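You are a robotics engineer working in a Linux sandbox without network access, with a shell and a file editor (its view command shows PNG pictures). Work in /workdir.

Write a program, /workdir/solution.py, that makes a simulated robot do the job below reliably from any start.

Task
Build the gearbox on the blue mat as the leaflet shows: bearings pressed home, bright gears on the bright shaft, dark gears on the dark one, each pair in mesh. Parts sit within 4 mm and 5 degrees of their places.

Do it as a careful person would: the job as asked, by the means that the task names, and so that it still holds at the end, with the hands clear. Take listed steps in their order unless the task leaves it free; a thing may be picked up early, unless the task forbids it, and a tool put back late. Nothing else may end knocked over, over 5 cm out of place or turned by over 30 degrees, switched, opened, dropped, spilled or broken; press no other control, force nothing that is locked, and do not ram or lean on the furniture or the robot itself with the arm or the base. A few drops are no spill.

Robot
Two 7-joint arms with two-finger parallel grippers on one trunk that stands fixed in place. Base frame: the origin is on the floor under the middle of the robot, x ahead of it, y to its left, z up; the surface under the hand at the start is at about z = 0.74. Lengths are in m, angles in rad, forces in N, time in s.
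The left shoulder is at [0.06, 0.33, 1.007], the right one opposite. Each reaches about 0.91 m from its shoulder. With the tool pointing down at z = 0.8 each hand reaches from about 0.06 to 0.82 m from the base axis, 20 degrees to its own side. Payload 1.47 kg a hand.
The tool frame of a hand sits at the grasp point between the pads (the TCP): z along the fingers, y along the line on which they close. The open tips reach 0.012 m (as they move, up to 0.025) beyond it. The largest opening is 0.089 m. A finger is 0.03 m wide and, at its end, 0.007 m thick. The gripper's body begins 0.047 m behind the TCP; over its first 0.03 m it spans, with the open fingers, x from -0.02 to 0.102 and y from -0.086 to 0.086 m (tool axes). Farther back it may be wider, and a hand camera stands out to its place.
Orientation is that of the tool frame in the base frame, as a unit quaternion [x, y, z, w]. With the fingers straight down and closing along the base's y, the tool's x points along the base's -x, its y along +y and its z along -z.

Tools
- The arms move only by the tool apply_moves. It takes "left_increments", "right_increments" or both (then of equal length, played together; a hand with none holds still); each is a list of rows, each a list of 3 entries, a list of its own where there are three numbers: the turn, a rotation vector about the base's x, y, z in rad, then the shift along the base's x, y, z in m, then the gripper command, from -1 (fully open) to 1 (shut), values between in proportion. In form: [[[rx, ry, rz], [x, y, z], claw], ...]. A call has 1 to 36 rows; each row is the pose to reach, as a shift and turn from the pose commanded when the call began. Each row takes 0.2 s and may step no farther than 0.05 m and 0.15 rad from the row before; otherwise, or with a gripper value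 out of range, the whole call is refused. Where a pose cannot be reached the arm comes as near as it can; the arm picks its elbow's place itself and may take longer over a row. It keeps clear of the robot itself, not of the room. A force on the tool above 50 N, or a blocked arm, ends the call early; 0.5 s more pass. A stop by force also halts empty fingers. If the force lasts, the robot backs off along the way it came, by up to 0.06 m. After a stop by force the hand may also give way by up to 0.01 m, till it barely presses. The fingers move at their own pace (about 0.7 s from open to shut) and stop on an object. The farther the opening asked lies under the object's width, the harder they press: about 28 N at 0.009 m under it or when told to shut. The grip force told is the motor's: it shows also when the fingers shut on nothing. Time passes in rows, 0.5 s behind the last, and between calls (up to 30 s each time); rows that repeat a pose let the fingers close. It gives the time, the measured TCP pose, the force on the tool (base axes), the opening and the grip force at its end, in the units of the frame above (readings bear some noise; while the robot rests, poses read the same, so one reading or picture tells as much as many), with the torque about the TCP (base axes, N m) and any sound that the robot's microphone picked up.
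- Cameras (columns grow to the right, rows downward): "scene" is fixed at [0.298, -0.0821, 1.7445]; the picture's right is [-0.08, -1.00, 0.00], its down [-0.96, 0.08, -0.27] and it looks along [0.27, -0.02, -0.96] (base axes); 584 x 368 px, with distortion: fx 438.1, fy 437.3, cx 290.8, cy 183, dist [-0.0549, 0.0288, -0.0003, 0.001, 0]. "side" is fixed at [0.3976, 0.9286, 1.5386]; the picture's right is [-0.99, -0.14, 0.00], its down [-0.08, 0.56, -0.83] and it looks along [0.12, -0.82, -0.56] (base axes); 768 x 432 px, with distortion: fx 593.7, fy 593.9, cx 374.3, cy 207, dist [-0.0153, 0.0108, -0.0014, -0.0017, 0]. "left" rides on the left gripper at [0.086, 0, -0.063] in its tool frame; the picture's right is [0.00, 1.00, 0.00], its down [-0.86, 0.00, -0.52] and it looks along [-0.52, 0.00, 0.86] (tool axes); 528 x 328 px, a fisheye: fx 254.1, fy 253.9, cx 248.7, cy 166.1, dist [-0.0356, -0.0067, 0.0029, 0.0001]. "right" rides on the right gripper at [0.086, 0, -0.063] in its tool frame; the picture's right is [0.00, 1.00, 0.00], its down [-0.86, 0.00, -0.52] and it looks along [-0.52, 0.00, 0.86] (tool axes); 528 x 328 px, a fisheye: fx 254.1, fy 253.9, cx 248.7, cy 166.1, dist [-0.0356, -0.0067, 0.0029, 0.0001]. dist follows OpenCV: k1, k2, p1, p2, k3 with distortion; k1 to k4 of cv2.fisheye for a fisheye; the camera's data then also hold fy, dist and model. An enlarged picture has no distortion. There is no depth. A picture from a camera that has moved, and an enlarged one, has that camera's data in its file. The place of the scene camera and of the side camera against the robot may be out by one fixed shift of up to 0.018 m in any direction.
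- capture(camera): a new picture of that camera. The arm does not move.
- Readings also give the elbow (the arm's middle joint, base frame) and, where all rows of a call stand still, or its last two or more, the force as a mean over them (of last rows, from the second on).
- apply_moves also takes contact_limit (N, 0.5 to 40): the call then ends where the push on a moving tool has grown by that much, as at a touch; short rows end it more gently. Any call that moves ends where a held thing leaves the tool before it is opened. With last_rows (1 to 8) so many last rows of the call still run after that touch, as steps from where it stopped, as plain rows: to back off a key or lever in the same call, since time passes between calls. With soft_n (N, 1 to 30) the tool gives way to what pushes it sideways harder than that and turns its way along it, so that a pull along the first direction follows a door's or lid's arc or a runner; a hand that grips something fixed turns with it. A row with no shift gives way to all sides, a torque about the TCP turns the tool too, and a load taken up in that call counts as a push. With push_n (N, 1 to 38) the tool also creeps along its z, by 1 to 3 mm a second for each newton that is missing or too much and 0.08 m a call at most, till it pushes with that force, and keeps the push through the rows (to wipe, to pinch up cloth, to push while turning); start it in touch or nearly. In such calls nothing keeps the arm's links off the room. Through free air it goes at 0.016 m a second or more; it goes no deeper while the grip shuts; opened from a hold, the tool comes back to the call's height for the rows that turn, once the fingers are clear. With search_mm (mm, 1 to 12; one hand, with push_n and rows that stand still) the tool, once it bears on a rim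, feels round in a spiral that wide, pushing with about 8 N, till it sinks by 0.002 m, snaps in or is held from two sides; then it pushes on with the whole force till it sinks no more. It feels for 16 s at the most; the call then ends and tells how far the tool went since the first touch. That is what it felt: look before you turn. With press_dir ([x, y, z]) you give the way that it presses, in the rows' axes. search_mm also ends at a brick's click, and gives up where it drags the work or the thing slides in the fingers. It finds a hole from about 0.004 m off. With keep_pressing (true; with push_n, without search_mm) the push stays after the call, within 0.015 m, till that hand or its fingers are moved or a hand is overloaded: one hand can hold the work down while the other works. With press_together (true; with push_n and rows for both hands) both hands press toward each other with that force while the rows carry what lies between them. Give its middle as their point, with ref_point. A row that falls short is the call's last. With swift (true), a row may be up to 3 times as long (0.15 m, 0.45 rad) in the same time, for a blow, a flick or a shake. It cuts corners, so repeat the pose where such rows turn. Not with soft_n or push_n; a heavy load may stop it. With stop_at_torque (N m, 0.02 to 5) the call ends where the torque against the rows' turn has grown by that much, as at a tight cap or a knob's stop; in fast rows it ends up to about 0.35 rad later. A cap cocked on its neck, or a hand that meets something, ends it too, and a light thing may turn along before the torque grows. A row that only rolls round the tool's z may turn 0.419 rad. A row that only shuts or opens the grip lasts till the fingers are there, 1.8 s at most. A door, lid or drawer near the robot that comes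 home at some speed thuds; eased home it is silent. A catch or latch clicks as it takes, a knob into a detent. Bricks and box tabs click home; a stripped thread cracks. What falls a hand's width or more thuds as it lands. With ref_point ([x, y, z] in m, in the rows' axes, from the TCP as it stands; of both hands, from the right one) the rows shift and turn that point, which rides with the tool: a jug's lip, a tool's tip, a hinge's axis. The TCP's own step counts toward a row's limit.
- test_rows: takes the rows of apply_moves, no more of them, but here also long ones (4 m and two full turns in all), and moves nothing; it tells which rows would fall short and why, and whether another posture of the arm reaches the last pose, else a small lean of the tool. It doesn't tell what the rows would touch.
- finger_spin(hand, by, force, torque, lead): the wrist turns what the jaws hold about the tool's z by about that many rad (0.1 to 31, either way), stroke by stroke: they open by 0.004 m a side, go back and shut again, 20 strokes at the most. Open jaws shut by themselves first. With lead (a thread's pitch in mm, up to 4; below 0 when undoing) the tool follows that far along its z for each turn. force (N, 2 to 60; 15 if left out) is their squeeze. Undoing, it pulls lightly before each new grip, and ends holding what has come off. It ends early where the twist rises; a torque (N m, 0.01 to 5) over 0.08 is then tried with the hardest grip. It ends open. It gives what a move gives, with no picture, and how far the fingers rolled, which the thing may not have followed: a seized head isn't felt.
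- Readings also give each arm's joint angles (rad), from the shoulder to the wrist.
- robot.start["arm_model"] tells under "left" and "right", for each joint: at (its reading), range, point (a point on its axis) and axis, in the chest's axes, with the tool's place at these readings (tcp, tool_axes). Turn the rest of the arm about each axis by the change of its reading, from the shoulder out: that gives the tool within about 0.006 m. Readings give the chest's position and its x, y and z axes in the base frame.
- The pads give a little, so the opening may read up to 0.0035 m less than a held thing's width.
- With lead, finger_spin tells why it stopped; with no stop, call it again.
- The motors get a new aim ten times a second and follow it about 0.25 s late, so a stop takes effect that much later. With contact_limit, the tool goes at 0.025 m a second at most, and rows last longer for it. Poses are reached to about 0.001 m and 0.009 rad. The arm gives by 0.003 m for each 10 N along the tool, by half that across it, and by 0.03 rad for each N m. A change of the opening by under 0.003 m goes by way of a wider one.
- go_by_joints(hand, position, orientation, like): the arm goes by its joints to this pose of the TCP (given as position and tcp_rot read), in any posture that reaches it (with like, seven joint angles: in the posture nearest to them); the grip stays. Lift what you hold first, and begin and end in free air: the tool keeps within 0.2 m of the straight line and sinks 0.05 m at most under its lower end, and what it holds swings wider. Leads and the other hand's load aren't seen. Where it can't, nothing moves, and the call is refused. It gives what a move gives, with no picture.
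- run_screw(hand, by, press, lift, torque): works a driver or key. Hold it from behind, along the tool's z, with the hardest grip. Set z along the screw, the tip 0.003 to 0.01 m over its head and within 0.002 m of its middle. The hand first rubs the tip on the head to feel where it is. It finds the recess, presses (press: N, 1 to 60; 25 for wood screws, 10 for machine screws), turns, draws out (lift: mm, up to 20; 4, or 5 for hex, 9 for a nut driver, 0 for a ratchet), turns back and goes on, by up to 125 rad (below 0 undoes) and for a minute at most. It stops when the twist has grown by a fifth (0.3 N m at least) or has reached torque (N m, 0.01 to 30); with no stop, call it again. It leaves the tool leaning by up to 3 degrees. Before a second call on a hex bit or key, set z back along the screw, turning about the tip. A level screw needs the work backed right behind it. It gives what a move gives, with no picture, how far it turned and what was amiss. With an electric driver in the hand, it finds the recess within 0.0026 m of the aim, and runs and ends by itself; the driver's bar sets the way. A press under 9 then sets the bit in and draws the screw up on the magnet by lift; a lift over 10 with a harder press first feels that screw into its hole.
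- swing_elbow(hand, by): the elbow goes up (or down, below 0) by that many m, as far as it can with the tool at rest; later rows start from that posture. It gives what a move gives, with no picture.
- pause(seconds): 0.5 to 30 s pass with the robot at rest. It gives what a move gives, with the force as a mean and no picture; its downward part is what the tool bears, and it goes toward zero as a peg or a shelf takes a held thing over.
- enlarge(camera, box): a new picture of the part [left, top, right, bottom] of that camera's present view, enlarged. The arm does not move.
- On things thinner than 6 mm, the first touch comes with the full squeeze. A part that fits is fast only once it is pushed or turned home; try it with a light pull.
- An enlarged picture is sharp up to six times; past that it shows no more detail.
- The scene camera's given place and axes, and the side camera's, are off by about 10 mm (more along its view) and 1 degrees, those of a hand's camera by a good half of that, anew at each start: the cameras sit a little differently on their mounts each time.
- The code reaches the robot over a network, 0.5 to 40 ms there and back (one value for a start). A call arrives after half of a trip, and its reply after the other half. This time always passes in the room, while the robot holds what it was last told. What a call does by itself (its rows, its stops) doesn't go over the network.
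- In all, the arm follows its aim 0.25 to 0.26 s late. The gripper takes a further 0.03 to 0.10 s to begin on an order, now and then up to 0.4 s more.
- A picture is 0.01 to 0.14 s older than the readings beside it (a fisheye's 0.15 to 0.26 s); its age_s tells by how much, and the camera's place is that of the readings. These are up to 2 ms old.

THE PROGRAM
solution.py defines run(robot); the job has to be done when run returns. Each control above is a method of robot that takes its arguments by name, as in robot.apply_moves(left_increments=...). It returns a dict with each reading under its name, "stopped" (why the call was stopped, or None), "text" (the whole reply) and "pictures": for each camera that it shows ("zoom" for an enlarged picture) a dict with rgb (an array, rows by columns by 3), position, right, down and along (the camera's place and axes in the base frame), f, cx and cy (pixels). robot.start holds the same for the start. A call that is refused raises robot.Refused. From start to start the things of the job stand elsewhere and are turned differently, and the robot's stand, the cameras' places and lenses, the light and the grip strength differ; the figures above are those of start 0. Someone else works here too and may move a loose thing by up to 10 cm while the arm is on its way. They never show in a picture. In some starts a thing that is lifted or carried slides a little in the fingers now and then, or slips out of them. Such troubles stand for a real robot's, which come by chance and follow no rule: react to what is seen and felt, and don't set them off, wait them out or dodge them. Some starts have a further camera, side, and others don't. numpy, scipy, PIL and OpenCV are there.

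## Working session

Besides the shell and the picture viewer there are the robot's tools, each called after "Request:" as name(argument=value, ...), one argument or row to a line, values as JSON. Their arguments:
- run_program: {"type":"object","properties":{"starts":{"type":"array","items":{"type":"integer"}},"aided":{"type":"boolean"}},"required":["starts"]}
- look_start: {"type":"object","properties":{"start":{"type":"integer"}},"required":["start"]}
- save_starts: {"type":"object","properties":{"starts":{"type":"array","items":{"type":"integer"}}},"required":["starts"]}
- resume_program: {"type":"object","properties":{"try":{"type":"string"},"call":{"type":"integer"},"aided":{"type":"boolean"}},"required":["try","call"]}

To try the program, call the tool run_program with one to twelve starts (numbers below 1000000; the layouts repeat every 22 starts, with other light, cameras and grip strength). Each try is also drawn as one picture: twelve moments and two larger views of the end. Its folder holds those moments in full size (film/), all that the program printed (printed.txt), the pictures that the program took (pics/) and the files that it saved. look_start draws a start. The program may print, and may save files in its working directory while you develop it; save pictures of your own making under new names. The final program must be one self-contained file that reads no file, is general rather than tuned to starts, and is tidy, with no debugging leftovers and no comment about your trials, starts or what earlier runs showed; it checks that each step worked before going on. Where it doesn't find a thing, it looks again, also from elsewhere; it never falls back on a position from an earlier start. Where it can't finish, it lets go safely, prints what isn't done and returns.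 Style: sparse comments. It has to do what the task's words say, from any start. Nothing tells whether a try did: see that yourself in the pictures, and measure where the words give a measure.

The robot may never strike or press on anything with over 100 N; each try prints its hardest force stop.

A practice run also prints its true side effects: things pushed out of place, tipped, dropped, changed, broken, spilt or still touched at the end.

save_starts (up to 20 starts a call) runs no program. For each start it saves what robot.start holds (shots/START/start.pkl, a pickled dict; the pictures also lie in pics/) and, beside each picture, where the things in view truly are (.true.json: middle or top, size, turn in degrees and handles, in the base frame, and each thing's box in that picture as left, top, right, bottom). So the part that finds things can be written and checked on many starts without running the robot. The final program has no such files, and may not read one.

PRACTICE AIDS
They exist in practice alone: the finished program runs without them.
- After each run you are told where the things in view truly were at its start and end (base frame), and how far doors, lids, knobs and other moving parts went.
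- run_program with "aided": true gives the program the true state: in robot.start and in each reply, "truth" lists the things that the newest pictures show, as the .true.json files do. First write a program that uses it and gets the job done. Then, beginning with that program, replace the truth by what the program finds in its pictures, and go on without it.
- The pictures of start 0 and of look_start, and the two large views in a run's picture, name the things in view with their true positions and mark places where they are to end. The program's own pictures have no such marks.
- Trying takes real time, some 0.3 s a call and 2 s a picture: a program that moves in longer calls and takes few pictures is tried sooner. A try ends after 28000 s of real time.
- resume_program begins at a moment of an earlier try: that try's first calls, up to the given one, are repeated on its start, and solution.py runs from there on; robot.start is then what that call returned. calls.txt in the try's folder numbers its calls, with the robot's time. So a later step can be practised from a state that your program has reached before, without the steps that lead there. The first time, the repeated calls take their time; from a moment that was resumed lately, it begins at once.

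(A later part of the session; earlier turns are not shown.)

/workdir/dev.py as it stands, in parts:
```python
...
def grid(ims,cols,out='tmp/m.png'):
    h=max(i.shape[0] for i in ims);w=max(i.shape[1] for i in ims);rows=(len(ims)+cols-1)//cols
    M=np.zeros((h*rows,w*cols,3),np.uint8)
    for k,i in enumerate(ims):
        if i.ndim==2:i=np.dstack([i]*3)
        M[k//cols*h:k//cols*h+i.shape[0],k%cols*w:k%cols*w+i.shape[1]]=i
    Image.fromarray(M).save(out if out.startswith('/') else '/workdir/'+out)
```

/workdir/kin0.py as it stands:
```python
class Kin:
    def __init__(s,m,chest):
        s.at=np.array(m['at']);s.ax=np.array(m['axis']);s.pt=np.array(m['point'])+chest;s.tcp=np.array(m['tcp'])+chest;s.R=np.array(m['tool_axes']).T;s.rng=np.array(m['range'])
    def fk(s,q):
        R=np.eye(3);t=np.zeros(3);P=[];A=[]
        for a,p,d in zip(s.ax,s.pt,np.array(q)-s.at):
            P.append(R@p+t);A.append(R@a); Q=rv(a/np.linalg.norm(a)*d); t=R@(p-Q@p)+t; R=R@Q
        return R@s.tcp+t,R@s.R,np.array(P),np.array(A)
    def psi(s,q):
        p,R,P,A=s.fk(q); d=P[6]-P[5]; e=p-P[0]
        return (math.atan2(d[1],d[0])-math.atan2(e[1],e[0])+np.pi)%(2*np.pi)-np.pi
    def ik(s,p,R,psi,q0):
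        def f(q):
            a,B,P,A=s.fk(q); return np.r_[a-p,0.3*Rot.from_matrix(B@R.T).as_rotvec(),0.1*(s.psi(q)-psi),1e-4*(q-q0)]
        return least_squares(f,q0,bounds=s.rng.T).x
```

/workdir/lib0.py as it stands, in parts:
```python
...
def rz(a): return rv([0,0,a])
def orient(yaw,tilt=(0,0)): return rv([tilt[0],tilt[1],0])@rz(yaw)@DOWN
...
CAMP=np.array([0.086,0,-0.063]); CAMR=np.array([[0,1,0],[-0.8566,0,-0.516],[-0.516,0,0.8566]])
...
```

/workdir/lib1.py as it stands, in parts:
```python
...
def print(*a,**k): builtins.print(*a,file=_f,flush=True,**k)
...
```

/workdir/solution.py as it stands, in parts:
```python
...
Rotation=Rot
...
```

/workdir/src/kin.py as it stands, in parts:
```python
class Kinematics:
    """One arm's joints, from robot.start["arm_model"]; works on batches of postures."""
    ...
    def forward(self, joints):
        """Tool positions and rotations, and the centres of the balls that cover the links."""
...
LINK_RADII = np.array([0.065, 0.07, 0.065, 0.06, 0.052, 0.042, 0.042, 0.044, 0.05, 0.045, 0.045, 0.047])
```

```bash
cd /workdir && python - <<'E'
import pickle,numpy as np
np.set_printoptions(precision=2,suppress=True,linewidth=200)
exec(open('lib0.py').read())
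def chk(e,P,yaw,dist,ang):
    d=rz(yaw)@np.array([np.sin(ang),0,-np.cos(ang)]); c=np.array(P)-d*dist; t=c-orient(yaw)@CAMP
    R=orient(yaw); print('cam-cmd',(e['pic']['position']-c)*1000,'read-cmd',(e['pose']['right'][0]-t)*1000,(R.T@e['pic']['along'])*1000,(R.T@e['pic']['right'])*1000)
L=pickle.load(open('runs/014_start0/log.pkl','rb'))
chk(L[0],[0.483,0.196,0.75],4.0,0.17,0.15);chk(L[2],[0.571,0.016,0.75],4.0,0.17,0.15)
L=pickle.load(open('runs/010_start0/log.pkl','rb'))
A_=[0.60364,-0.12958];B_=[0.60376,-0.16932]
chk(L[6],[*A_,0.79],3.14,0.19,0.25);chk(L[7],[0.44,-0.03,0.75],1.57,0.19,0.15);chk(L[12],[*B_,0.79],3.14,0.19,0.25);chk(L[13],[*B_,0.79],1.57,0.19,0.7)
L=pickle.load(open('runs/014_start0/log.pkl','rb'))
for i,p in ((1,[0.483,0.196,0.917]),(3,[0.571,0.016,0.917])):
    R=orient(1.57); e=L[i]; print((e['pic']['position']-p-R@CAMP)*1000,(e['pose']['right'][0]-p)*1000,(R.T@e['pic']['along'])*1000)
E
```

```text
cam-cmd [-0.11  1.57 -1.19] read-cmd [ 0.31  0.36 -0.79] [-522.67    3.89  852.5 ] [  1.31 999.92  -3.7 ]
cam-cmd [0.39 0.47 0.11] read-cmd [ 0.51 -0.04  0.01] [-519.83   -1.08  854.3 ] [  0.17 999.98   1.5 ]
cam-cmd [-0.05  0.35  0.31] read-cmd [-0.35  0.22 -0.39] [-515.     -1.08  857.1 ] [  -3.81 1000.01   -1.1 ]
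cam-cmd [-0.08 -0.01  0.23] read-cmd [-0.25 -0.21 -0.07] [-515.7     5.11  856.7 ] [   1.  1000.    -5.5]
cam-cmd [-0.37  0.39 -0.29] read-cmd [-0.17  0.16 -0.59] [-517.2     2.22  855.8 ] [  -1.11 1000.     -3.3 ]
cam-cmd [-0.06  0.52  0.18] read-cmd [0.07 0.42 0.18] [-518.4    -1.09  855.2 ] [  -2.8 1000.    -0.5]
[-0.63  0.5   1.2 ] [-1.   0.1  0.6] [-516.9     3.91  856.  ]
[-0.03 -0.   -0.6 ] [ 0.4 -0.3 -0.8] [-517.3     1.01  855.8 ]
```

```bash
cd /workdir && df -h . | tail -1
python - <<'E'
from dev import *
# rectified scene views of a few layouts for orientation
ims=[]
for n in (1,9,14,15):
    s=pickle.load(open(f'shots/{n}/start.pkl','rb'))
    ims.append(cv2.resize(s['pictures']['scene']['rgb'],None,fx=1.3,fy=1.3,interpolation=cv2.INTER_CUBIC))
grid(ims,2)
E
```

```text
/dev/vda        252G  1.7G   80G   2% /
```

View /workdir/tmp/m.png

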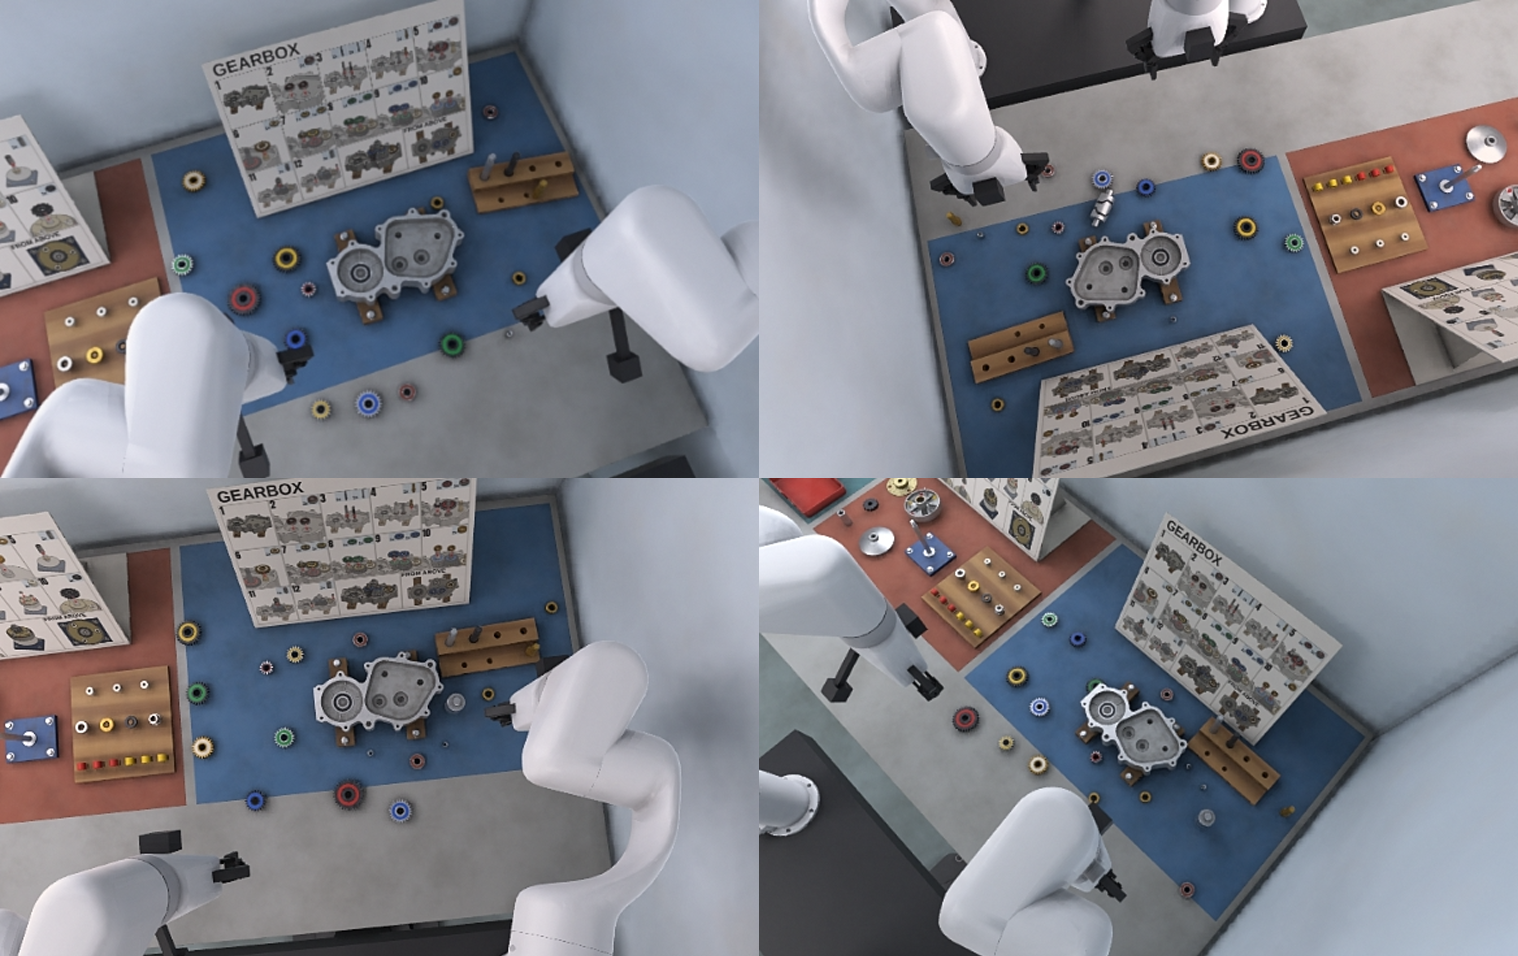

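```bash
cd /workdir && mkdir -p old && mv e[1-9].py lib[0-2].py kin0.py armfit.py meas1.py ba.py ba2.py mont.py old/ && cat > src/head.py <<'E'
"""Builds the gearbox on the blue mat. Lengths are in m and angles in rad unless marked mm."""
import itertools
import math
import time
from dataclasses import dataclass, replace

import cv2
import numpy as np
from scipy import ndimage
from scipy.optimize import least_squares
from scipy.spatial.transform import Rotation

MM = 0.001
TABLE = 0.74
E
cat > src/util.py <<'E'
UP = np.array([0.0, 0.0, 1.0])
DOWN = np.diag([-1.0, 1.0, -1.0])


class Trouble(Exception):
    pass


def norm(v):
    return np.linalg.norm(v, axis=-1)


def unit(v):
    return v / (norm(v)[..., None] + 1e-12)


def wrap(angle, period=2 * math.pi):
    return (angle + period / 2) % period - period / 2


def turn_of(rotvec):
    return Rotation.from_rotvec(rotvec).as_matrix()


def heading(angle):
    return np.stack([np.cos(angle), np.sin(angle), 0 * np.asarray(angle)], -1)


def around(count):
    return np.arange(count) * (2 * math.pi / count)


def at_height(point, z):
    return np.array([point[0], point[1], z])


def hand_rotation(yaw, pitch=0.0):
    """Fingers down, the hand camera looking along yaw; pitch leans the fingers that way."""
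    return turn_of(np.multiply.outer(yaw, UP)) @ turn_of([0, -pitch, 0]) @ DOWN
E
cat > src/picture.py <<'E'
CAMERA_PLACE = np.array([0.086, 0.0, -0.063])
CAMERA_AXES = np.array([[0.0, 1.0, 0.0], [-0.85592, 0.0, -0.51711], [-0.51711, 0.0, 0.85592]])


class Picture:
    """A hand camera's picture. mount is that camera's error (shift, turn), shared by its pictures."""

    def __init__(self, data, mount):
        self.rgb, self.mount = data["rgb"], mount
        self.place = np.array(data["position"])
        left, _, right = np.linalg.svd([data["right"], data["down"], data["along"]])
        self.axes = left @ right
        self.focus = np.array([data["f"], data.get("fy", data["f"])])
        self.centre = np.array([data["cx"], data["cy"]]) - 0.5
        self.fisheye = data["dist"] if data.get("model") == "fisheye" else None
        self.size = np.array(self.rgb.shape[1::-1])
        self.smooth = cv2.GaussianBlur(np.sqrt(self.rgb.astype(np.float32)), (0, 0), 0.8)

    @property
    def eye(self):
        return self.place + self.mount[:3] @ self.axes

    def tool(self):
        rotation = self.axes.T @ CAMERA_AXES
        return self.place - rotation @ CAMERA_PLACE, rotation

    def project(self, points):
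        local = (points - self.eye) @ (self.axes.T @ turn_of(self.mount[3:]))
        flat, depth = local[..., :2], local[..., 2:]
        if self.fisheye is None:
            return flat / np.maximum(depth, 1e-3) * self.focus + self.centre
        angle = np.arctan2(norm(flat)[..., None], depth)
        bent = angle * (1 + sum(k * angle ** (2 * i + 2) for i, k in enumerate(self.fisheye)))
        return unit(flat) * bent * self.focus + self.centre

    def shows(self, pixels, border=3):
        return ((pixels > border) & (pixels < self.size - 1 - border)).all(-1)

    def sample(self, image, pixels):
        grid = pixels.astype(np.float32).reshape(-1, pixels.shape[-2], 2)
        values = cv2.remap(image, grid, None, cv2.INTER_LINEAR, borderMode=cv2.BORDER_REPLICATE)
        return values.reshape(pixels.shape[:-1] + image.shape[2:])
E
cat > src/arm.py <<'E'
FULL_OPENING = 0.0888
PAD_HALF_WIDTH = 0.015


def tip_length(opening):
    return np.interp(opening, [0, 0.015, 0.03, 0.045, 0.06, 0.075, 0.0888],
                     [0.0244, 0.0252, 0.0251, 0.0236, 0.0212, 0.0173, 0.0123])


def hand_balls(opening):
    """The hand as balls (x, y, z, radius) in the tool frame."""
    gap, tip = opening / 2 / MM, tip_length(opening) / MM
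    knuckle = np.interp(2 * gap, [0, 22, 45, 89], [52, 62, 71, 86])
    balls = []
    for y in (gap + 0.5, gap + 7):
        balls += [(x, y, tip, 0) for x in np.linspace(-13, 13, 7)]
        balls += [(x, y, tip - up, 0) for x in (-15, 15) for up in (2, 8, 16, 28, 40)]
    balls += [(x, gap + 12, tip - up, 0) for x in (-10, -3.5, 3.5, 10) for up in (8, 22)]
    balls += [(x, gap + 8 + s * (knuckle - gap - 18), -18 - s * 34, 10) for x in (-4, 4) for s in (0, 0.35, 0.7, 1)]
    balls += [(x, y, -53, 6) for x in (-15, -5, 5, 15) for y in (5, 15, 25, 36, 47)]
    balls += [(0, y, z, r) for y in (10, 32) for z, r in ((-78, 27), (-105, 31), (-132, 36))]
    balls += [(x, -y, z, r) for x, y, z, r in balls]
    balls += [(-38, 0, -92, 23), (-38, 0, -112, 23), (90, 0, -68, 20), (72, 0, -82, 11), (54, 0, -96, 11)]
    return np.array(balls) * MM


def placed(balls, positions, rotations):
    return positions[..., None, :] + balls[:, :3] @ np.swapaxes(rotations, -1, -2)


class Arm:
    """Moves one arm by dead reckoning from the commanded pose, and takes its pictures."""

    def __init__(self, robot, side, bench):
        start = robot.start
        self.robot, self.side, self.bench = robot, side, bench
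        self.kinematics = Kinematics(start["arm_model"][side], np.array(start["chest position"]), np.array(start["chest axes"]))
        self.mount = np.zeros(6)
        self.lens = start["pictures"][side]
        self.reply, self.heard = start, []
        self.opening = FULL_OPENING
        self.load = np.zeros((0, 4))
        self.other = None
        self.moved_at = 0.0
        self.adopt_reading()

    def read(self, name):
        return np.array(self.reply[f"{self.side}_{name}"])

    def adopt_reading(self):
        self.position, self.rotation = self.read("position"), Rotation.from_quat(self.read("tcp_rot")).as_matrix()

    def act(self, control, **arguments):
        self.reply = control(**arguments)
        self.moved_at = time.process_time()
        self.heard += [line for line in self.reply["text"].splitlines() if line.startswith("heard")]
        if self.reply["stopped"]:
            self.adopt_reading()
        return self.reply["stopped"]

    def slide(self, *stages, step=0.04, **options):
        """Runs through stages, each a shift or a new opening; returns why it was stopped, if so."""
        rows, offset, opening = [], np.zeros(3), self.opening
        for stage in stages:
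            if np.isscalar(stage):
                opening = stage
                stops = [offset] * (1 if len(stages) == 1 else 3)
            else:
                stops = np.linspace(offset, offset + stage, max(1, math.ceil(norm(stage) / step)) + 1)[1:]
            rows += [[[0, 0, 0], stop.tolist(), float(np.clip(1 - 2 * opening / FULL_OPENING, -1, 1))] for stop in stops]
            offset = stops[-1]
        self.position, self.opening = self.position + offset, opening
        return self.act(self.robot.apply_moves, **{f"{self.side}_increments": rows}, **options)

    def balls(self):
        return np.concatenate([hand_balls(max(self.opening, float(self.read("grip_width")))), self.load])

    def body(self, joints, hand):
        positions, rotations, links = self.kinematics.forward(joints)
        return np.concatenate([links, placed(hand, positions, rotations)], 1), np.concatenate([LINK_RADII, hand[:, 3]])

    def link_clearance(self, joints):
        return (self.bench.gap(self.kinematics.forward(joints)[2]) - LINK_RADII).min(1)

    def postures(self, position, rotation, near=None):
        """Joint angles for a pose that keep the links clear, the plainest first."""
        joints, swings = self.kinematics.postures(position, rotation)
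        if not len(joints):
            return joints
        clearance = self.link_clearance(joints)
        cost = abs(swings) + 0.3 * abs(joints[:, 2]) + 25 * np.maximum(0.04 - clearance, 0)
        if near is not None:
            cost = cost + 0.15 * abs(joints - near)[:, :6].sum(1)
        order = np.argsort(cost)
        return joints[order][clearance[order] > 0.012]

    def path_is_clear(self, begin, end, hand, other):
        share = np.linspace(0, 1, 8 + int(abs(end - begin).max() * 10))[:, None]
        joints = begin + share * (end - begin)
        path = self.kinematics.forward(joints)[0]
        if norm(path - path[0] - share * (path[-1] - path[0])).max() > 0.16 or path[:, 2].min() < path[[0, -1], 2].min() - 0.03:
            return False
        centres, radii = self.body(joints, hand)
        gaps = self.bench.gap(centres) - radii
        large = radii > 0.009
        apart = (norm(centres[:, large, None] - other[0]) - other[1]).min(2) - radii[large]
        return all((gap.min(0) > np.minimum(margin, np.minimum(gap[0], gap[-1]) - 0.003)).all()
                   for gap, margin in ((gaps, 0.012), (apart, 0.05))) and apart[-1].min() > 0.02

    def route(self, position, rotation):
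        """Postures to pass through on the way to a pose, or None."""
        here, hand = self.read("joint angles"), self.balls()
        centres, radii = self.other.body(self.other.read("joint angles")[None], self.other.balls())
        other = centres[0, radii > 0.009], radii[radii > 0.009]
        goals = self.postures(position, rotation, here)[:4]
        for goal in goals[:2]:
            if self.path_is_clear(here, goal, hand, other):
                return [goal]
        shoulder = self.kinematics.points[0]
        for (pull, rise), goal, shares in itertools.product(((0.06, 0.04), (0.15, 0.08), (0.25, 0.15)), goals, ([0.5], [0], [1], [0, 1])):
            route = [here]
            for share in shares:
                joints = here + share * (goal - here)
                via, turned = (value[0] for value in self.kinematics.forward(joints[None])[:2])
                inward = at_height(shoulder, via[2]) - via + [0, 0.3 if self.side == "right" else 0, 0]
                route += list(self.postures(via + pull * unit(inward) + rise * UP, turned, joints)[:1])
            route.append(goal)
            if len(route) > 2 and all(self.path_is_clear(a, b, hand, other) for a, b in zip(route, route[1:])):
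                return route[1:]
        return None

    def follow(self, route, position, rotation):
        for joints in route:
            pose = (position, rotation) if joints is route[-1] else (v[0] for v in self.kinematics.forward(joints[None])[:2])
            self.position, self.rotation = pose
            stopped = self.act(self.robot.go_by_joints, hand=self.side, position=self.position.tolist(),
                               orientation=Rotation.from_matrix(self.rotation).as_quat().tolist(), like=joints.tolist())
            if stopped:
                raise Trouble(f"the {self.side} arm was stopped on its way: {stopped}")

    def travel(self, position, rotation):
        route = self.route(position, rotation)
        if route is None:
            raise Trouble(f"no clear way for the {self.side} arm")
        self.follow(route, position, rotation)

    def picture(self, target=None, radius=None):
        """The whole view, or the part of it within radius of target, enlarged."""
        time.sleep(max(0.0, 0.3 - (time.process_time() - self.moved_at)))
        self.moved_at = -math.inf
        if target is None:
            return Picture(self.robot.capture(camera=self.side)["pictures"][self.side], self.mount)
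        right, down, along = CAMERA_AXES @ self.rotation.T
        lens = Picture(dict(self.lens, position=self.position + self.rotation @ CAMERA_PLACE, right=right, down=down, along=along), self.mount)
        half = np.clip(lens.focus[0] * math.atan(radius / norm(target - lens.eye)), 24, lens.size.min() / 2)
        middle = np.clip(lens.project(target), half, lens.size - half)
        box = np.round([*(middle - half), *(middle + half)]).tolist()
        return Picture(self.robot.enlarge(camera=self.side, box=box)["pictures"]["zoom"], self.mount)
E
cat > c1.py <<'E'
import builtins, pickle
_f=open('log.txt','w')
def print(*a,**k): builtins.print(*a,file=_f,flush=True,**k)
class Bench:
    def gap(s,p):
        x,y,z=np.moveaxis(p,-1,0)
        return np.minimum.reduce([z-0.86,y+0.47,np.maximum(0.73-x,z-1.02)])
def run(robot):
    t0=time.time(); bench=Bench(); R=Arm(robot,'right',bench); L=Arm(robot,'left',bench); R.other=L; L.other=R; log=[]
    def snap(arm,tag,*a):
        p=arm.picture(*a); log.append(dict(tag=tag,arm=arm.side,rgb=p.rgb,position=p.place,right=p.axes[0],down=p.axes[1],along=p.axes[2],f=p.focus[0],fy=p.focus[1],cx=p.centre[0]+.5,cy=p.centre[1]+.5,model='fisheye' if p.fisheye else None,dist=p.fisheye))
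        t,r=p.tool(); print(tag,arm.reply['time'],round(time.time()-t0),'cam-cmd',np.round((t-arm.position)*1000,2),'read-cmd',np.round((arm.read('position')-arm.position)*1000,2),np.round(Rotation.from_matrix(r@arm.rotation.T).as_rotvec()*1000,1),arm.read('joint angles'),p.rgb.shape,p.focus)
    def view(arm,tag,P,yaw,height,rad,pitch=0,ang=0.27):
        P=np.array(P); rot=hand_rotation(yaw,pitch); eye=P+height*(UP-math.tan(ang+pitch)*heading(yaw))
        try: arm.travel(eye-rot@CAMERA_PLACE,rot)
        except Trouble as e: print(tag,P,yaw,e); return
        snap(arm,tag,P,rad)
    L.travel(np.array([0.3,0.45,1.05]),hand_rotation(1.0))
    R.slide(0.0)
    for p,yaw in (([0.5,-0.25,1.12],6.0),([0.5,0.05,1.12],0.2)):
        R.travel(np.array(p),hand_rotation(yaw,0.1)); snap(R,'over')
    for yaw,pitch in ((1.3,0),(2.5,0.25),(3.9,-0.25),(5.2,0)): view(R,'case',[0.62,-0.14,0.79],yaw,0.23,0.115,pitch)
    for P,yaw,pitch in (([0.42,-0.39],5.2,0),([0.42,-0.14],4.7,0),([0.42,0.12],4.7,0),([0.62,0.12],5.6,0),([0.81,0.14],0.9,0.2),([0.7,-0.14],0.7,0),([0.82,-0.38],5.9,0.1),([0.62,-0.39],5.2,0.1)):
        view(R,'tile',[*P,0.74],yaw,0.37,0.16,pitch)
    if robot.start['right_position'][0]>0.483:
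        R.travel(np.array([0.6,-0.15,0.95]),hand_rotation(3.0))
        for d in ([0,0,0],[0.0005,0,0],[0.0005,0,0],[0,0.0005,0],[0,0.0005,0],[0,0,-0.004],[0,0,-0.004],[0,0,-0.03],[0,0,0.03]):
            R.slide(np.array(d)); snap(R,'nudge')
    pickle.dump(log,open('log.pkl','wb'))
E
cat src/head.py src/util.py src/kin.py src/picture.py src/arm.py c1.py > solution.py
```

```text
(no output)
```

Request:
run_program(
  starts=[0,1,9,15],
  aided=true,
)

```text
start 0: the program crashed; ended at 11 s after 4 calls; force stops 0; side effects: none; picture: runs/015_start0/film.png
truly, at the start (base frame, m): long bright shaft middle [0.724, -0.315, 0.796], turned -92.0 degrees; dark shaft middle [0.722, -0.361, 0.791], turned -92.0 degrees; short yellow-plated spindle middle [0.824, -0.385, 0.771], turned -159.0 degrees; shift drum middle [0.421, -0.263, 0.782], turned 140.0 degrees; bronze thrust collar middle [0.656, -0.006, 0.744], turned 32.0 degrees; bronze thrust collar middle [0.435, -0.187, 0.744], turned -73.0 degrees; hollow dowel middle [0.505, -0.277, 0.75], turned 101.0 degrees; bright red-ringed gear middle [0.511, -0.155, 0.746], turned 157.0 degrees; dark red-ringed gear middle [0.576, 0.212, 0.746], turned 47.0 degrees; bright yellow-ringed gear middle [0.444, 0.063, 0.746], turned 79.0 degrees; dark yellow-ringed gear middle [0.765, 0.156, 0.746], turned 63.0 degrees; bright green-ringed gear middle [0.552, 0.11, 0.746], turned 88.0 degrees; dark green-ringed gear middle [0.722, 0.039, 0.746], turned -107.0 degrees; bright blue-ringed gear middle [0.483, 0.196, 0.746], turned 162.0 degrees; dark blue-ringed gear middle [0.571, 0.016, 0.746], turned -3.0 degrees; white-ringed kick pinion middle [0.356, -0.061, 0.746], turned 1.0 degrees
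truly, at the end (base frame, m): long bright shaft middle [0.724, -0.315, 0.796], turned -92.0 degrees; dark shaft middle [0.722, -0.361, 0.791], turned -92.0 degrees; short yellow-plated spindle middle [0.824, -0.385, 0.771], turned -159.0 degrees; shift drum middle [0.421, -0.263, 0.782], turned 140.0 degrees; bronze thrust collar middle [0.656, -0.006, 0.744], turned 32.0 degrees; bronze thrust collar middle [0.435, -0.187, 0.744], turned -73.0 degrees; hollow dowel middle [0.505, -0.277, 0.75], turned 101.0 degrees; bright red-ringed gear middle [0.511, -0.155, 0.746], turned 157.0 degrees; dark red-ringed gear middle [0.576, 0.212, 0.746], turned 47.0 degrees; bright yellow-ringed gear middle [0.444, 0.063, 0.746], turned 79.0 degrees; dark yellow-ringed gear middle [0.765, 0.156, 0.746], turned 63.0 degrees; bright green-ringed gear middle [0.552, 0.11, 0.746], turned 88.0 degrees; dark green-ringed gear middle [0.722, 0.039, 0.746], turned -107.0 degrees; bright blue-ringed gear middle [0.483, 0.196, 0.746], turned 162.0 degrees; dark blue-ringed gear middle [0.571, 0.016, 0.746], turned -3.0 degrees; white-ringed kick pinion middle [0.356, -0.061, 0.746], turned 1.0 degrees
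Traceback (most recent call last):
  File "solution.py", line 355, in run
    R.travel(np.array(p),hand_rotation(yaw,0.1)); snap(R,'over')
                                                  ~~~~^^^^^^^^^^
  File "solution.py", line 345, in snap
    p=arm.picture(*a); log.append(dict(tag=tag,arm=arm.side,rgb=p.rgb,position=p.place,right=p.axes[0],down=p.axes[1],along=p.axes[2],f=p.focus[0],fy=p.focus[1],cx=p.centre[0]+.5,cy=p.centre[1]+.5,model='fisheye' if p.fisheye else None,dist=p.fisheye))
                                                                                                                                                                                                                        ^^^^^^^^^
ValueError: The truth value of an array with more than one element is ambiguous. Use a.any() or a.all()

start 1: the program crashed; ended at 6 s after 4 calls; force stops 0; side effects: none; picture: runs/015_start1/film.png
truly, at the start (base frame, m): long bright shaft middle [0.716, -0.333, 0.796], turned -97.0 degrees; dark shaft middle [0.71, -0.378, 0.791], turned -97.0 degrees; short yellow-plated spindle middle [0.655, -0.412, 0.781], turned -178.0 degrees; shift drum middle [0.482, -0.377, 0.782], turned -75.0 degrees; bronze thrust collar middle [0.522, -0.323, 0.744], turned -173.0 degrees; bronze thrust collar middle [0.702, -0.238, 0.744], turned -39.0 degrees; hollow dowel middle [0.436, -0.266, 0.75], turned 107.0 degrees; bright red-ringed gear middle [0.619, 0.03, 0.746], turned 168.0 degrees; dark red-ringed gear middle [0.638, 0.141, 0.746], turned -94.0 degrees; bright yellow-ringed gear middle [0.42, 0.069, 0.746], turned 17.0 degrees; dark yellow-ringed gear middle [0.685, 0.051, 0.746], turned 175.0 degrees; bright green-ringed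 gear middle [0.732, 0.228, 0.746], turned -85.0 degrees; dark green-ringed gear middle [0.451, -0.17, 0.746], turned 72.0 degrees; bright blue-ringed gear middle [0.404, -0.007, 0.746], turned -12.0 degrees; dark blue-ringed gear middle [0.543, 0.075, 0.746], turned -87.0 degrees; white-ringed kick pinion middle [0.885, 0.173, 0.746], turned 24.0 degrees
truly, at the end (base frame, m): long bright shaft middle [0.716, -0.333, 0.796], turned -97.0 degrees; dark shaft middle [0.71, -0.378, 0.791], turned -97.0 degrees; short yellow-plated spindle middle [0.655, -0.412, 0.781], turned -178.0 degrees; shift drum middle [0.482, -0.377, 0.782], turned -75.0 degrees; bronze thrust collar middle [0.522, -0.323, 0.744], turned -173.0 degrees; bronze thrust collar middle [0.702, -0.238, 0.744], turned -39.0 degrees; hollow dowel middle [0.436, -0.266, 0.75], turned 107.0 degrees; bright red-ringed gear middle [0.619, 0.03, 0.746], turned 168.0 degrees; dark red-ringed gear middle [0.638, 0.141, 0.746], turned -94.0 degrees; bright yellow-ringed gear middle [0.42, 0.069, 0.746], turned 17.0 degrees; dark yellow-ringed gear middle [0.685, 0.051, 0.746], turned 175.0 degrees; bright green-ringed gear middle [0.732, 0.228, 0.746], turned -85.0 degrees; dark green-ringed gear middle [0.451, -0.17, 0.746], turned 72.0 degrees; bright blue-ringed gear middle [0.404, -0.007, 0.746], turned -12.0 degrees; dark blue-ringed gear middle [0.543, 0.075, 0.746], turned -87.0 degrees; white-ringed kick pinion middle [0.885, 0.173, 0.746], turned 24.0 degrees
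Traceback (most recent call last):
  File "solution.py", line 355, in run
    R.travel(np.array(p),hand_rotation(yaw,0.1)); snap(R,'over')
                                                  ~~~~^^^^^^^^^^
  File "solution.py", line 345, in snap
    p=arm.picture(*a); log.append(dict(tag=tag,arm=arm.side,rgb=p.rgb,position=p.place,right=p.axes[0],down=p.axes[1],along=p.axes[2],f=p.focus[0],fy=p.focus[1],cx=p.centre[0]+.5,cy=p.centre[1]+.5,model='fisheye' if p.fisheye else None,dist=p.fisheye))
                                                                                                                                                                                                                        ^^^^^^^^^
ValueError: The truth value of an array with more than one element is ambiguous. Use a.any() or a.all()

start 9: the program crashed; ended at 5 s after 4 calls; force stops 0; side effects: none; picture: runs/015_start9/film.png
truly, at the start (base frame, m): long bright shaft middle [0.721, -0.241, 0.796], turned -86.0 degrees; dark shaft middle [0.724, -0.287, 0.791], turned -86.0 degrees; short yellow-plated spindle middle [0.43, -0.389, 0.771], turned -164.0 degrees; shift drum middle [0.478, -0.097, 0.756], turned -127.0 degrees; bronze thrust collar middle [0.801, -0.379, 0.744], turned -7.0 degrees; hollow dowel middle [0.73, -0.018, 0.75], turned 25.0 degrees; bronze thrust collar middle [0.476, -0.264, 0.744], turned -169.0 degrees; hollow dowel middle [0.471, -0.347, 0.75], turned 3.0 degrees; bright red-ringed gear middle [0.493, -0.193, 0.746], turned 64.0 degrees; dark red-ringed gear middle [0.451, 0.231, 0.746], turned 9.0 degrees; bright yellow-ringed gear middle [0.828, 0.177, 0.746], turned -6.0 degrees; dark yellow-ringed gear middle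 [0.588, 0.176, 0.746], turned -101.0 degrees; bright green-ringed gear middle [0.644, 0.261, 0.746], turned -96.0 degrees; dark green-ringed gear middle [0.574, -0.255, 0.746], turned 29.0 degrees; bright blue-ringed gear middle [0.413, -0.082, 0.746], turned 169.0 degrees; dark blue-ringed gear middle [0.454, 0.001, 0.746], turned 104.0 degrees
truly, at the end (base frame, m): long bright shaft middle [0.721, -0.241, 0.796], turned -86.0 degrees; dark shaft middle [0.724, -0.287, 0.791], turned -86.0 degrees; short yellow-plated spindle middle [0.43, -0.389, 0.771], turned -164.0 degrees; shift drum middle [0.478, -0.097, 0.756], turned -127.0 degrees; bronze thrust collar middle [0.801, -0.379, 0.744], turned -7.0 degrees; hollow dowel middle [0.73, -0.018, 0.75], turned 25.0 degrees; bronze thrust collar middle [0.476, -0.264, 0.744], turned -169.0 degrees; hollow dowel middle [0.471, -0.347, 0.75], turned 3.0 degrees; bright red-ringed gear middle [0.493, -0.193, 0.746], turned 64.0 degrees; dark red-ringed gear middle [0.451, 0.231, 0.746], turned 9.0 degrees; bright yellow-ringed gear middle [0.828, 0.177, 0.746], turned -6.0 degrees; dark yellow-ringed gear middle [0.588, 0.176, 0.746], turned -101.0 degrees; bright green-ringed gear middle [0.644, 0.261, 0.746], turned -96.0 degrees; dark green-ringed gear middle [0.574, -0.255, 0.746], turned 29.0 degrees; bright blue-ringed gear middle [0.413, -0.082, 0.746], turned 169.0 degrees; dark blue-ringed gear middle [0.454, 0.001, 0.746], turned 104.0 degrees
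Traceback (most recent call last):
  File "solution.py", line 355, in run
    R.travel(np.array(p),hand_rotation(yaw,0.1)); snap(R,'over')
                                                  ~~~~^^^^^^^^^^
  File "solution.py", line 345, in snap
    p=arm.picture(*a); log.append(dict(tag=tag,arm=arm.side,rgb=p.rgb,position=p.place,right=p.axes[0],down=p.axes[1],along=p.axes[2],f=p.focus[0],fy=p.focus[1],cx=p.centre[0]+.5,cy=p.centre[1]+.5,model='fisheye' if p.fisheye else None,dist=p.fisheye))
                                                                                                                                                                                                                        ^^^^^^^^^
ValueError: The truth value of an array with more than one element is ambiguous. Use a.any() or a.all()

start 15: the program crashed; ended at 6 s after 4 calls; force stops 0; side effects: none; picture: runs/015_start15/film.png
truly, at the start (base frame, m): long bright shaft middle [0.788, -0.205, 0.796], turned -90.0 degrees; dark shaft middle [0.787, -0.251, 0.791], turned -90.0 degrees; short yellow-plated spindle middle [0.756, -0.427, 0.771], turned -117.0 degrees; shift drum middle [0.627, -0.314, 0.782], turned 60.0 degrees; bronze thrust collar middle [0.509, -0.119, 0.744], turned 63.0 degrees; hollow dowel middle [0.68, -0.269, 0.75], turned 85.0 degrees; bronze thrust collar middle [0.584, -0.195, 0.744], turned 69.0 degrees; bright red-ringed gear middle [0.574, -0.06, 0.746], turned 69.0 degrees; dark red-ringed gear middle [0.439, 0.207, 0.746], turned -73.0 degrees; bright yellow-ringed gear middle [0.463, 0.101, 0.746], turned 143.0 degrees; dark yellow-ringed gear middle [0.585, 0.201, 0.746], turned 29.0 degrees; bright green-ringed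 gear middle [0.736, 0.254, 0.746], turned 60.0 degrees; dark green-ringed gear middle [0.689, 0.054, 0.746], turned -175.0 degrees; bright blue-ringed gear middle [0.569, 0.109, 0.746], turned 81.0 degrees; dark blue-ringed gear middle [0.747, 0.17, 0.746], turned 29.0 degrees; white-ringed kick pinion middle [0.478, 0.017, 0.746], turned 143.0 degrees
truly, at the end (base frame, m): long bright shaft middle [0.788, -0.205, 0.796], turned -90.0 degrees; dark shaft middle [0.787, -0.251, 0.791], turned -90.0 degrees; short yellow-plated spindle middle [0.756, -0.427, 0.771], turned -117.0 degrees; shift drum middle [0.627, -0.314, 0.782], turned 60.0 degrees; bronze thrust collar middle [0.509, -0.119, 0.744], turned 63.0 degrees; hollow dowel middle [0.68, -0.269, 0.75], turned 85.0 degrees; bronze thrust collar middle [0.584, -0.195, 0.744], turned 69.0 degrees; bright red-ringed gear middle [0.574, -0.06, 0.746], turned 69.0 degrees; dark red-ringed gear middle [0.439, 0.207, 0.746], turned -73.0 degrees; bright yellow-ringed gear middle [0.463, 0.101, 0.746], turned 143.0 degrees; dark yellow-ringed gear middle [0.585, 0.201, 0.746], turned 29.0 degrees; bright green-ringed gear middle [0.736, 0.254, 0.746], turned 60.0 degrees; dark green-ringed gear middle [0.689, 0.054, 0.746], turned -175.0 degrees; bright blue-ringed gear middle [0.569, 0.109, 0.746], turned 81.0 degrees; dark blue-ringed gear middle [0.747, 0.17, 0.746], turned 29.0 degrees; white-ringed kick pinion middle [0.478, 0.017, 0.746], turned 143.0 degrees
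Traceback (most recent call last):
  File "solution.py", line 355, in run
    R.travel(np.array(p),hand_rotation(yaw,0.1)); snap(R,'over')
                                                  ~~~~^^^^^^^^^^
  File "solution.py", line 345, in snap
    p=arm.picture(*a); log.append(dict(tag=tag,arm=arm.side,rgb=p.rgb,position=p.place,right=p.axes[0],down=p.axes[1],along=p.axes[2],f=p.focus[0],fy=p.focus[1],cx=p.centre[0]+.5,cy=p.centre[1]+.5,model='fisheye' if p.fisheye else None,dist=p.fisheye))
                                                                                                                                                                                                                        ^^^^^^^^^
ValueError: The truth value of an array with more than one element is ambiguous. Use a.any() or a.all()
```

```bash
cd /workdir && sed -i "s/model='fisheye' if p.fisheye else None/model='fisheye' if p.fisheye is not None else None/" c1.py && cat > mock.py <<'E'
import pickle, numpy as np
from scipy.spatial.transform import Rotation as Rot
class Mock:
    """kinematics only, grey pictures"""
    class Refused(Exception): pass
    def __init__(s,n,ns):
        s.ns=ns; s.start=pickle.load(open(f'/workdir/shots/{n}/start.pkl','rb')); s.r={k:v for k,v in s.start.items() if k not in('pictures','arm_model')}; s.calls=0
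        s.K={h:ns['Kinematics'](s.start['arm_model'][h],np.array(s.start['chest position']),np.eye(3)) for h in('left','right')}
    def go_by_joints(s,hand,position,orientation,like):
        q0=np.array(s.r[hand+'_joint angles']); s.calls+=1
        s.r.update({hand+'_position':position,hand+'_tcp_rot':orientation,hand+'_joint angles':like,'time':round(s.r['time']+1.5+abs(q0-like).max()*0.5,1),'stopped':None}); return dict(s.r)
    def apply_moves(s,**k):
        s.calls+=1
        for h in('left','right'):
            rows=k.get(h+'_increments')
            if not rows: continue
            assert len(rows)<=36; P=np.array([[0,0,0]]+[r[1] for r in rows]); assert np.linalg.norm(np.diff(P,axis=0),axis=1).max()<=0.05
            p=np.array(s.r[h+'_position'])+rows[-1][1]; R=Rot.from_quat(s.r[h+'_tcp_rot']).as_matrix()
            q,_=s.K[h].postures(p,R,np.arange(-1.2,1.0,0.02))
            if len(q): s.r[h+'_joint angles']=list(q[abs(q-s.r[h+'_joint angles']).sum(1).argmin()])
            else: print('MOCK: unreachable slide',p)
            s.r.update({h+'_position':list(p),h+'_grip_width':(1-rows[-1][2])/2*0.0888,'time':round(s.r['time']+0.5+0.2*len(rows),1),'stopped':None})
        return dict(s.r)
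    def cam(s,h):
        R=Rot.from_quat(s.r[h+'_tcp_rot']).as_matrix(); a=s.ns['CAMERA_AXES']@R.T
        return dict(s.start['pictures'][h],position=np.array(s.r[h+'_position'])+R@s.ns['CAMERA_PLACE'],right=a[0],down=a[1],along=a[2])
    def capture(s,camera): return {'pictures':{camera:s.cam(camera)}}
    def enlarge(s,camera,box):
        assert 0<=box[0]<box[2]<=528 and 0<=box[1]<box[3]<=328,box
        return {'pictures':{'zoom':s.cam(camera)}}
if __name__=='__main__':
    import sys,os,time
    ns={'__name__':'sol'}; src=open('/workdir/solution.py').read(); os.chdir('/workdir/tmp'); exec(compile(src,'solution.py','exec'),ns); time.sleep=lambda t:0
    for n in sys.argv[1:]: ns['run'](Mock(int(n),ns))
E
cat src/head.py src/util.py src/kin.py src/picture.py src/arm.py c1.py > solution.py; python mock.py 0 && cut -c1-170 tmp/log.txt; ls -la --time-style=full-iso runs/015_start*/log.txt runs/015_start*/film.png | cut -c30-
```

```text
over 7.4 0 cam-cmd [ 0. -0. -0.] read-cmd [0. 0. 0.] [ 0. -0. -0.] [-0.48446369 -0.21063452  0.60218942  1.8063434   0.08120426  1.41740693
 -2.75407922] (328, 528, 3) [254.1 253.9]
over 9.5 0 cam-cmd [ 0.  0. -0.] read-cmd [0. 0. 0.] [-0. -0. -0.] [ 0.74101159  0.33339242 -0.00978801  1.19376375 -0.04749945  1.5282638
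 -2.60953286] (328, 528, 3) [254.1 253.9]
case 13.4 0 cam-cmd [ 0.  0. -0.] read-cmd [0. 0. 0.] [ 0. -0.  0.] [ 3.57886047e-01  4.69233761e-01 -1.29129809e-04  1.44043306e+00
  4.71557777e-05  1.23193665e+00  2.19954741e+00] (328, 528, 3) [254.1 253.9]
case 15.6 0 cam-cmd [-0.  0. -0.] read-cmd [0. 0. 0.] [ 0.  0. -0.] [ 0.21636604  0.67522919 -0.0160119   1.03506594  0.19613098  1.59892024
  0.83383297] (328, 528, 3) [254.1 253.9]
case 17.8 0 cam-cmd [-0. -0. -0.] read-cmd [0. 0. 0.] [-0.  0.  0.] [ 0.1204918   0.10127082  0.12223205  2.07713193  0.1619319   0.75230083
 -0.62402407] (328, 528, 3) [254.1 253.9]
case 19.9 0 cam-cmd [ 0. -0. -0.] read-cmd [0. 0. 0.] [0. 0. 0.] [ 2.90249538e-01  4.35376708e-01 -1.29129809e-04  1.49131661e+00
  4.71557777e-05  1.21491015e+00 -1.76808910e+00] (328, 528, 3) [254.1 253.9]
tile 21.8 0 cam-cmd [ 0. -0. -0.] read-cmd [0. 0. 0.] [0. 0. 0.] [-0.42444918 -0.4365881   0.24083717  2.21937393  0.1036784   1.34884713
 -2.28655738] (328, 528, 3) [254.1 253.9]
tile 23.9 0 cam-cmd [-0. -0. -0.] read-cmd [0. 0. 0.] [-0.  0. -0.] [-0.00947827 -0.24702031  0.47034132  2.03932019  0.11457311  1.32493758
 -1.13767102] (328, 528, 3) [254.1 253.9]
tile 25.9 0 cam-cmd [-0. -0. -0.] read-cmd [0. 0. 0.] [-0.  0. -0.] [ 9.13412233e-01  4.07215213e-01 -1.29129809e-04  1.27600891e+00
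  4.71557777e-05  1.45837935e+00 -6.44926403e-01] (328, 528, 3) [254.1 253.9]
tile [0.62 0.12 0.74] 5.6 no clear way for the right arm
tile [0.81 0.14 0.74] 0.9 no clear way for the right arm
tile [ 0.7  -0.14  0.74] 0.7 no clear way for the right arm
tile [ 0.82 -0.38  0.74] 5.9 no clear way for the right arm
tile 28.2 0 cam-cmd [ 0. -0. -0.] read-cmd [0. 0. 0.] [-0.  0. -0.] [ 0.75029875  0.21978008 -0.83781092  1.61005454  0.08031624  1.33044429
 -2.14631642] (328, 528, 3) [254.1 253.9]
nudge 31.7 0 cam-cmd [-0.  0. -0.] read-cmd [0. 0. 0.] [ 0.  0. -0.] [ 3.21975790e-01  3.45385799e-01 -1.29129809e-04  1.64307152e+00
  4.71557777e-05  1.15314615e+00  4.63637155e-01] (328, 528, 3) [254.1 253.9]
nudge 32.4 0 cam-cmd [-0.  0. -0.] read-cmd [0. 0. 0.] [ 0.  0. -0.] [ 3.21698028e-01  3.47037794e-01 -1.29129809e-04  1.64070620e+00
  4.71557777e-05  1.15385947e+00  4.63359392e-01] (328, 528, 3) [254.1 253.9]
nudge 33.1 0 cam-cmd [-0.  0. -0.] read-cmd [0. 0. 0.] [ 0.  0. -0.] [ 3.21420728e-01  3.48691514e-01 -1.29129809e-04  1.63833647e+00
  4.71557777e-05  1.15457548e+00  4.63082092e-01] (328, 528, 3) [254.1 253.9]
nudge 33.8 0 cam-cmd [-0.  0. -0.] read-cmd [0. 0. 0.] [ 0.  0. -0.] [ 3.22252628e-01  3.49243208e-01 -1.29129809e-04  1.63754548e+00
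  4.71557777e-05  1.15481478e+00  4.63913993e-01] (328, 528, 3) [254.1 253.9]
nudge 34.5 0 cam-cmd [-0.  0. -0.] read-cmd [0. 0. 0.] [ 0.  0. -0.] [ 3.23084067e-01  3.49796456e-01 -1.29129809e-04  1.63675204e+00
  4.71557777e-05  1.15505497e+00  4.64745431e-01] (328, 528, 3) [254.1 253.9]
nudge 35.2 0 cam-cmd [-0.  0. -0.] read-cmd [0. 0. 0.] [ 0.  0. -0.] [ 3.23084067e-01  3.52594106e-01 -1.29129809e-04  1.64435377e+00
  4.71557777e-05  1.14465560e+00  4.64745431e-01] (328, 528, 3) [254.1 253.9]
nudge 35.9 0 cam-cmd [-0.  0. -0.] read-cmd [0. 0. 0.] [ 0.  0. -0.] [ 3.23084067e-01  3.55528665e-01 -1.29129809e-04  1.65177478e+00
  4.71557777e-05  1.13430002e+00  4.64745431e-01] (328, 528, 3) [254.1 253.9]
nudge 36.6 0 cam-cmd [-0.  0. -0.] read-cmd [0. 0. 0.] [ 0.  0. -0.] [ 3.23084067e-01  3.81780419e-01 -1.29129809e-04  1.70183252e+00
  4.71557777e-05  1.05799053e+00  4.64745431e-01] (328, 528, 3) [254.1 253.9]
nudge 37.3 0 cam-cmd [-0.  0. -0.] read-cmd [0. 0. 0.] [ 0.  0. -0.] [ 3.23084067e-01  3.55528665e-01 -1.29129809e-04  1.65177478e+00
  4.71557777e-05  1.13430002e+00  4.64745431e-01] (328, 528, 3) [254.1 253.9]
103 1970-01-01 00:00:00.000000000 +0000 runs/015_start0/film.png
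  0 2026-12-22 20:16:15.791191861 +0000 runs/015_start0/log.txt
010 1970-01-01 00:00:00.000000000 +0000 runs/015_start1/film.png
  0 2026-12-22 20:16:16.163191844 +0000 runs/015_start1/log.txt
067 1970-01-01 00:00:00.000000000 +0000 runs/015_start15/film.png
  0 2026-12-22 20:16:15.791191861 +0000 runs/015_start15/log.txt
830 1970-01-01 00:00:00.000000000 +0000 runs/015_start9/film.png
  0 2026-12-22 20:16:16.139191845 +0000 runs/015_start9/log.txt
```

```bash
cd /workdir && cat >> src/arm.py <<'E'

    def view(self, target, radius, distance, unlike=(), hidden=None):
        """Takes the camera to a clear sight of target, away from the eyes in unlike; None if it can't."""
        options, hand = [], self.balls()
        for yaw, pitch in itertools.product(around(16), (0.0, 0.25, -0.25, 0.5)):
            rotation = hand_rotation(yaw, pitch)
            ray = rotation @ [-0.276, 0, 0.961]
            eye = target - distance * ray
            position = eye - rotation @ CAMERA_PLACE
            cost = abs(pitch) + norm(position - self.position) + 0.1 * norm(rotation[:, 0] - self.rotation[:, 0])
            cost += sum(2 * math.exp(-(norm(unit(target - other) - ray) / 0.4) ** 2) for other in unlike)
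            if hidden is not None:
                cost += 3 * hidden(eye)
            options.append((cost, position, rotation))
        for _, position, rotation in sorted(options, key=lambda option: option[0]):
            if (self.bench.gap(placed(hand, position, rotation)) - hand[:, 3]).min() > 0.02:
                route = self.route(position, rotation)
                if route:
                    self.follow(route, position, rotation)
                    return self.picture(target, radius)
        return None
E
python - <<'E'
s=open('c1.py').read()
s=s.replace("def snap(arm,tag,*a):\n        p=arm.picture(*a); ","def snap(arm,tag,*a,p=None):\n        p=p or arm.picture(*a); ").replace(",arm.read('joint angles'),p.rgb.shape,p.focus",",arm.read('joint angles').round(2),p.focus[0]")
a=s.index("    for P,yaw,pitch in ((["); b=s.index("    if robot.start['right_position']")
s=s[:a]+"""    def tile(arm,P):
        p=arm.view(np.array([*P,0.74]),0.16,0.37)
        if p: snap(arm,'tile',p=p)
        else: print('no view',P)
    for P in ([0.42,-0.39],[0.62,-0.39],[0.82,-0.38],[0.7,-0.14],[0.42,-0.14],[0.42,0.12],[0.62,0.12],[0.8,0.13]): tile(R,P)
"""+s[b:]
s=s.replace("    pickle.dump(log","""    R.travel(np.array([0.36,-0.25,1.03]),hand_rotation(3.5)); L.slide(0.0); eyes=[]
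    for i in range(3):
        p=L.view(np.array([0.6,-0.08,0.79]),0.115,0.26,eyes); eyes.append(p.eye); snap(L,'case',p=p)
    tile(L,[0.82,0.17])
    pickle.dump(log""")
open('c1.py','w').write(s)
E
cat src/head.py src/util.py src/kin.py src/picture.py src/arm.py c1.py > solution.py; python mock.py 0 1 9 11 15 && grep -v nudge tmp/log.txt | awk '{printf "%s %s | ", $1,$2}'
```

```text
over 7.4 | over 9.5 | case 13.4 | case 15.6 | case 17.8 | case 19.9 | tile 21.8 | tile 26.0 | tile 28.0 | tile 31.7 | tile 34.3 | tile 36.4 | tile 38.2 | tile 40.0 | case 55.7 | case 60.2 | case 64.0 | tile 65.9 | over 5.0 | over 7.1 | case 11.0 | case 13.2 | case 15.4 | case 17.5 | tile 19.4 | tile 23.6 | tile 25.6 | tile 29.3 | tile 31.9 | tile 34.0 | tile 35.8 | tile 37.6 | case 43.1 | case 47.6 | case 51.4 | tile 53.3 | over 4.9 | over 7.0 | case 10.9 | case 13.1 | case 15.3 | case 17.4 | tile 19.3 | tile 23.5 | tile 25.5 | tile 29.2 | tile 31.8 | tile 33.9 | tile 35.7 | tile 37.5 | case 53.2 | case 57.7 | case 61.5 | tile 63.4 | over 7.2 | over 9.3 | case 13.2 | case 15.4 | case 17.6 | case 19.7 | tile 21.6 | tile 25.8 | tile 27.8 | tile 31.5 | tile 34.1 | tile 36.2 | tile 38.0 | tile 39.8 | case 45.3 | case 49.8 | case 53.6 | tile 55.5 | over 5.1 | over 7.2 | case 11.1 | case 13.3 | case 15.5 | case 17.6 | tile 19.5 | tile 23.7 | tile 25.7 | tile 29.4 | tile 32.0 | tile 34.1 | tile 35.9 | tile 37.7 | case 43.2 | case 47.7 | case 51.5 | tile 53.4 | 
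```

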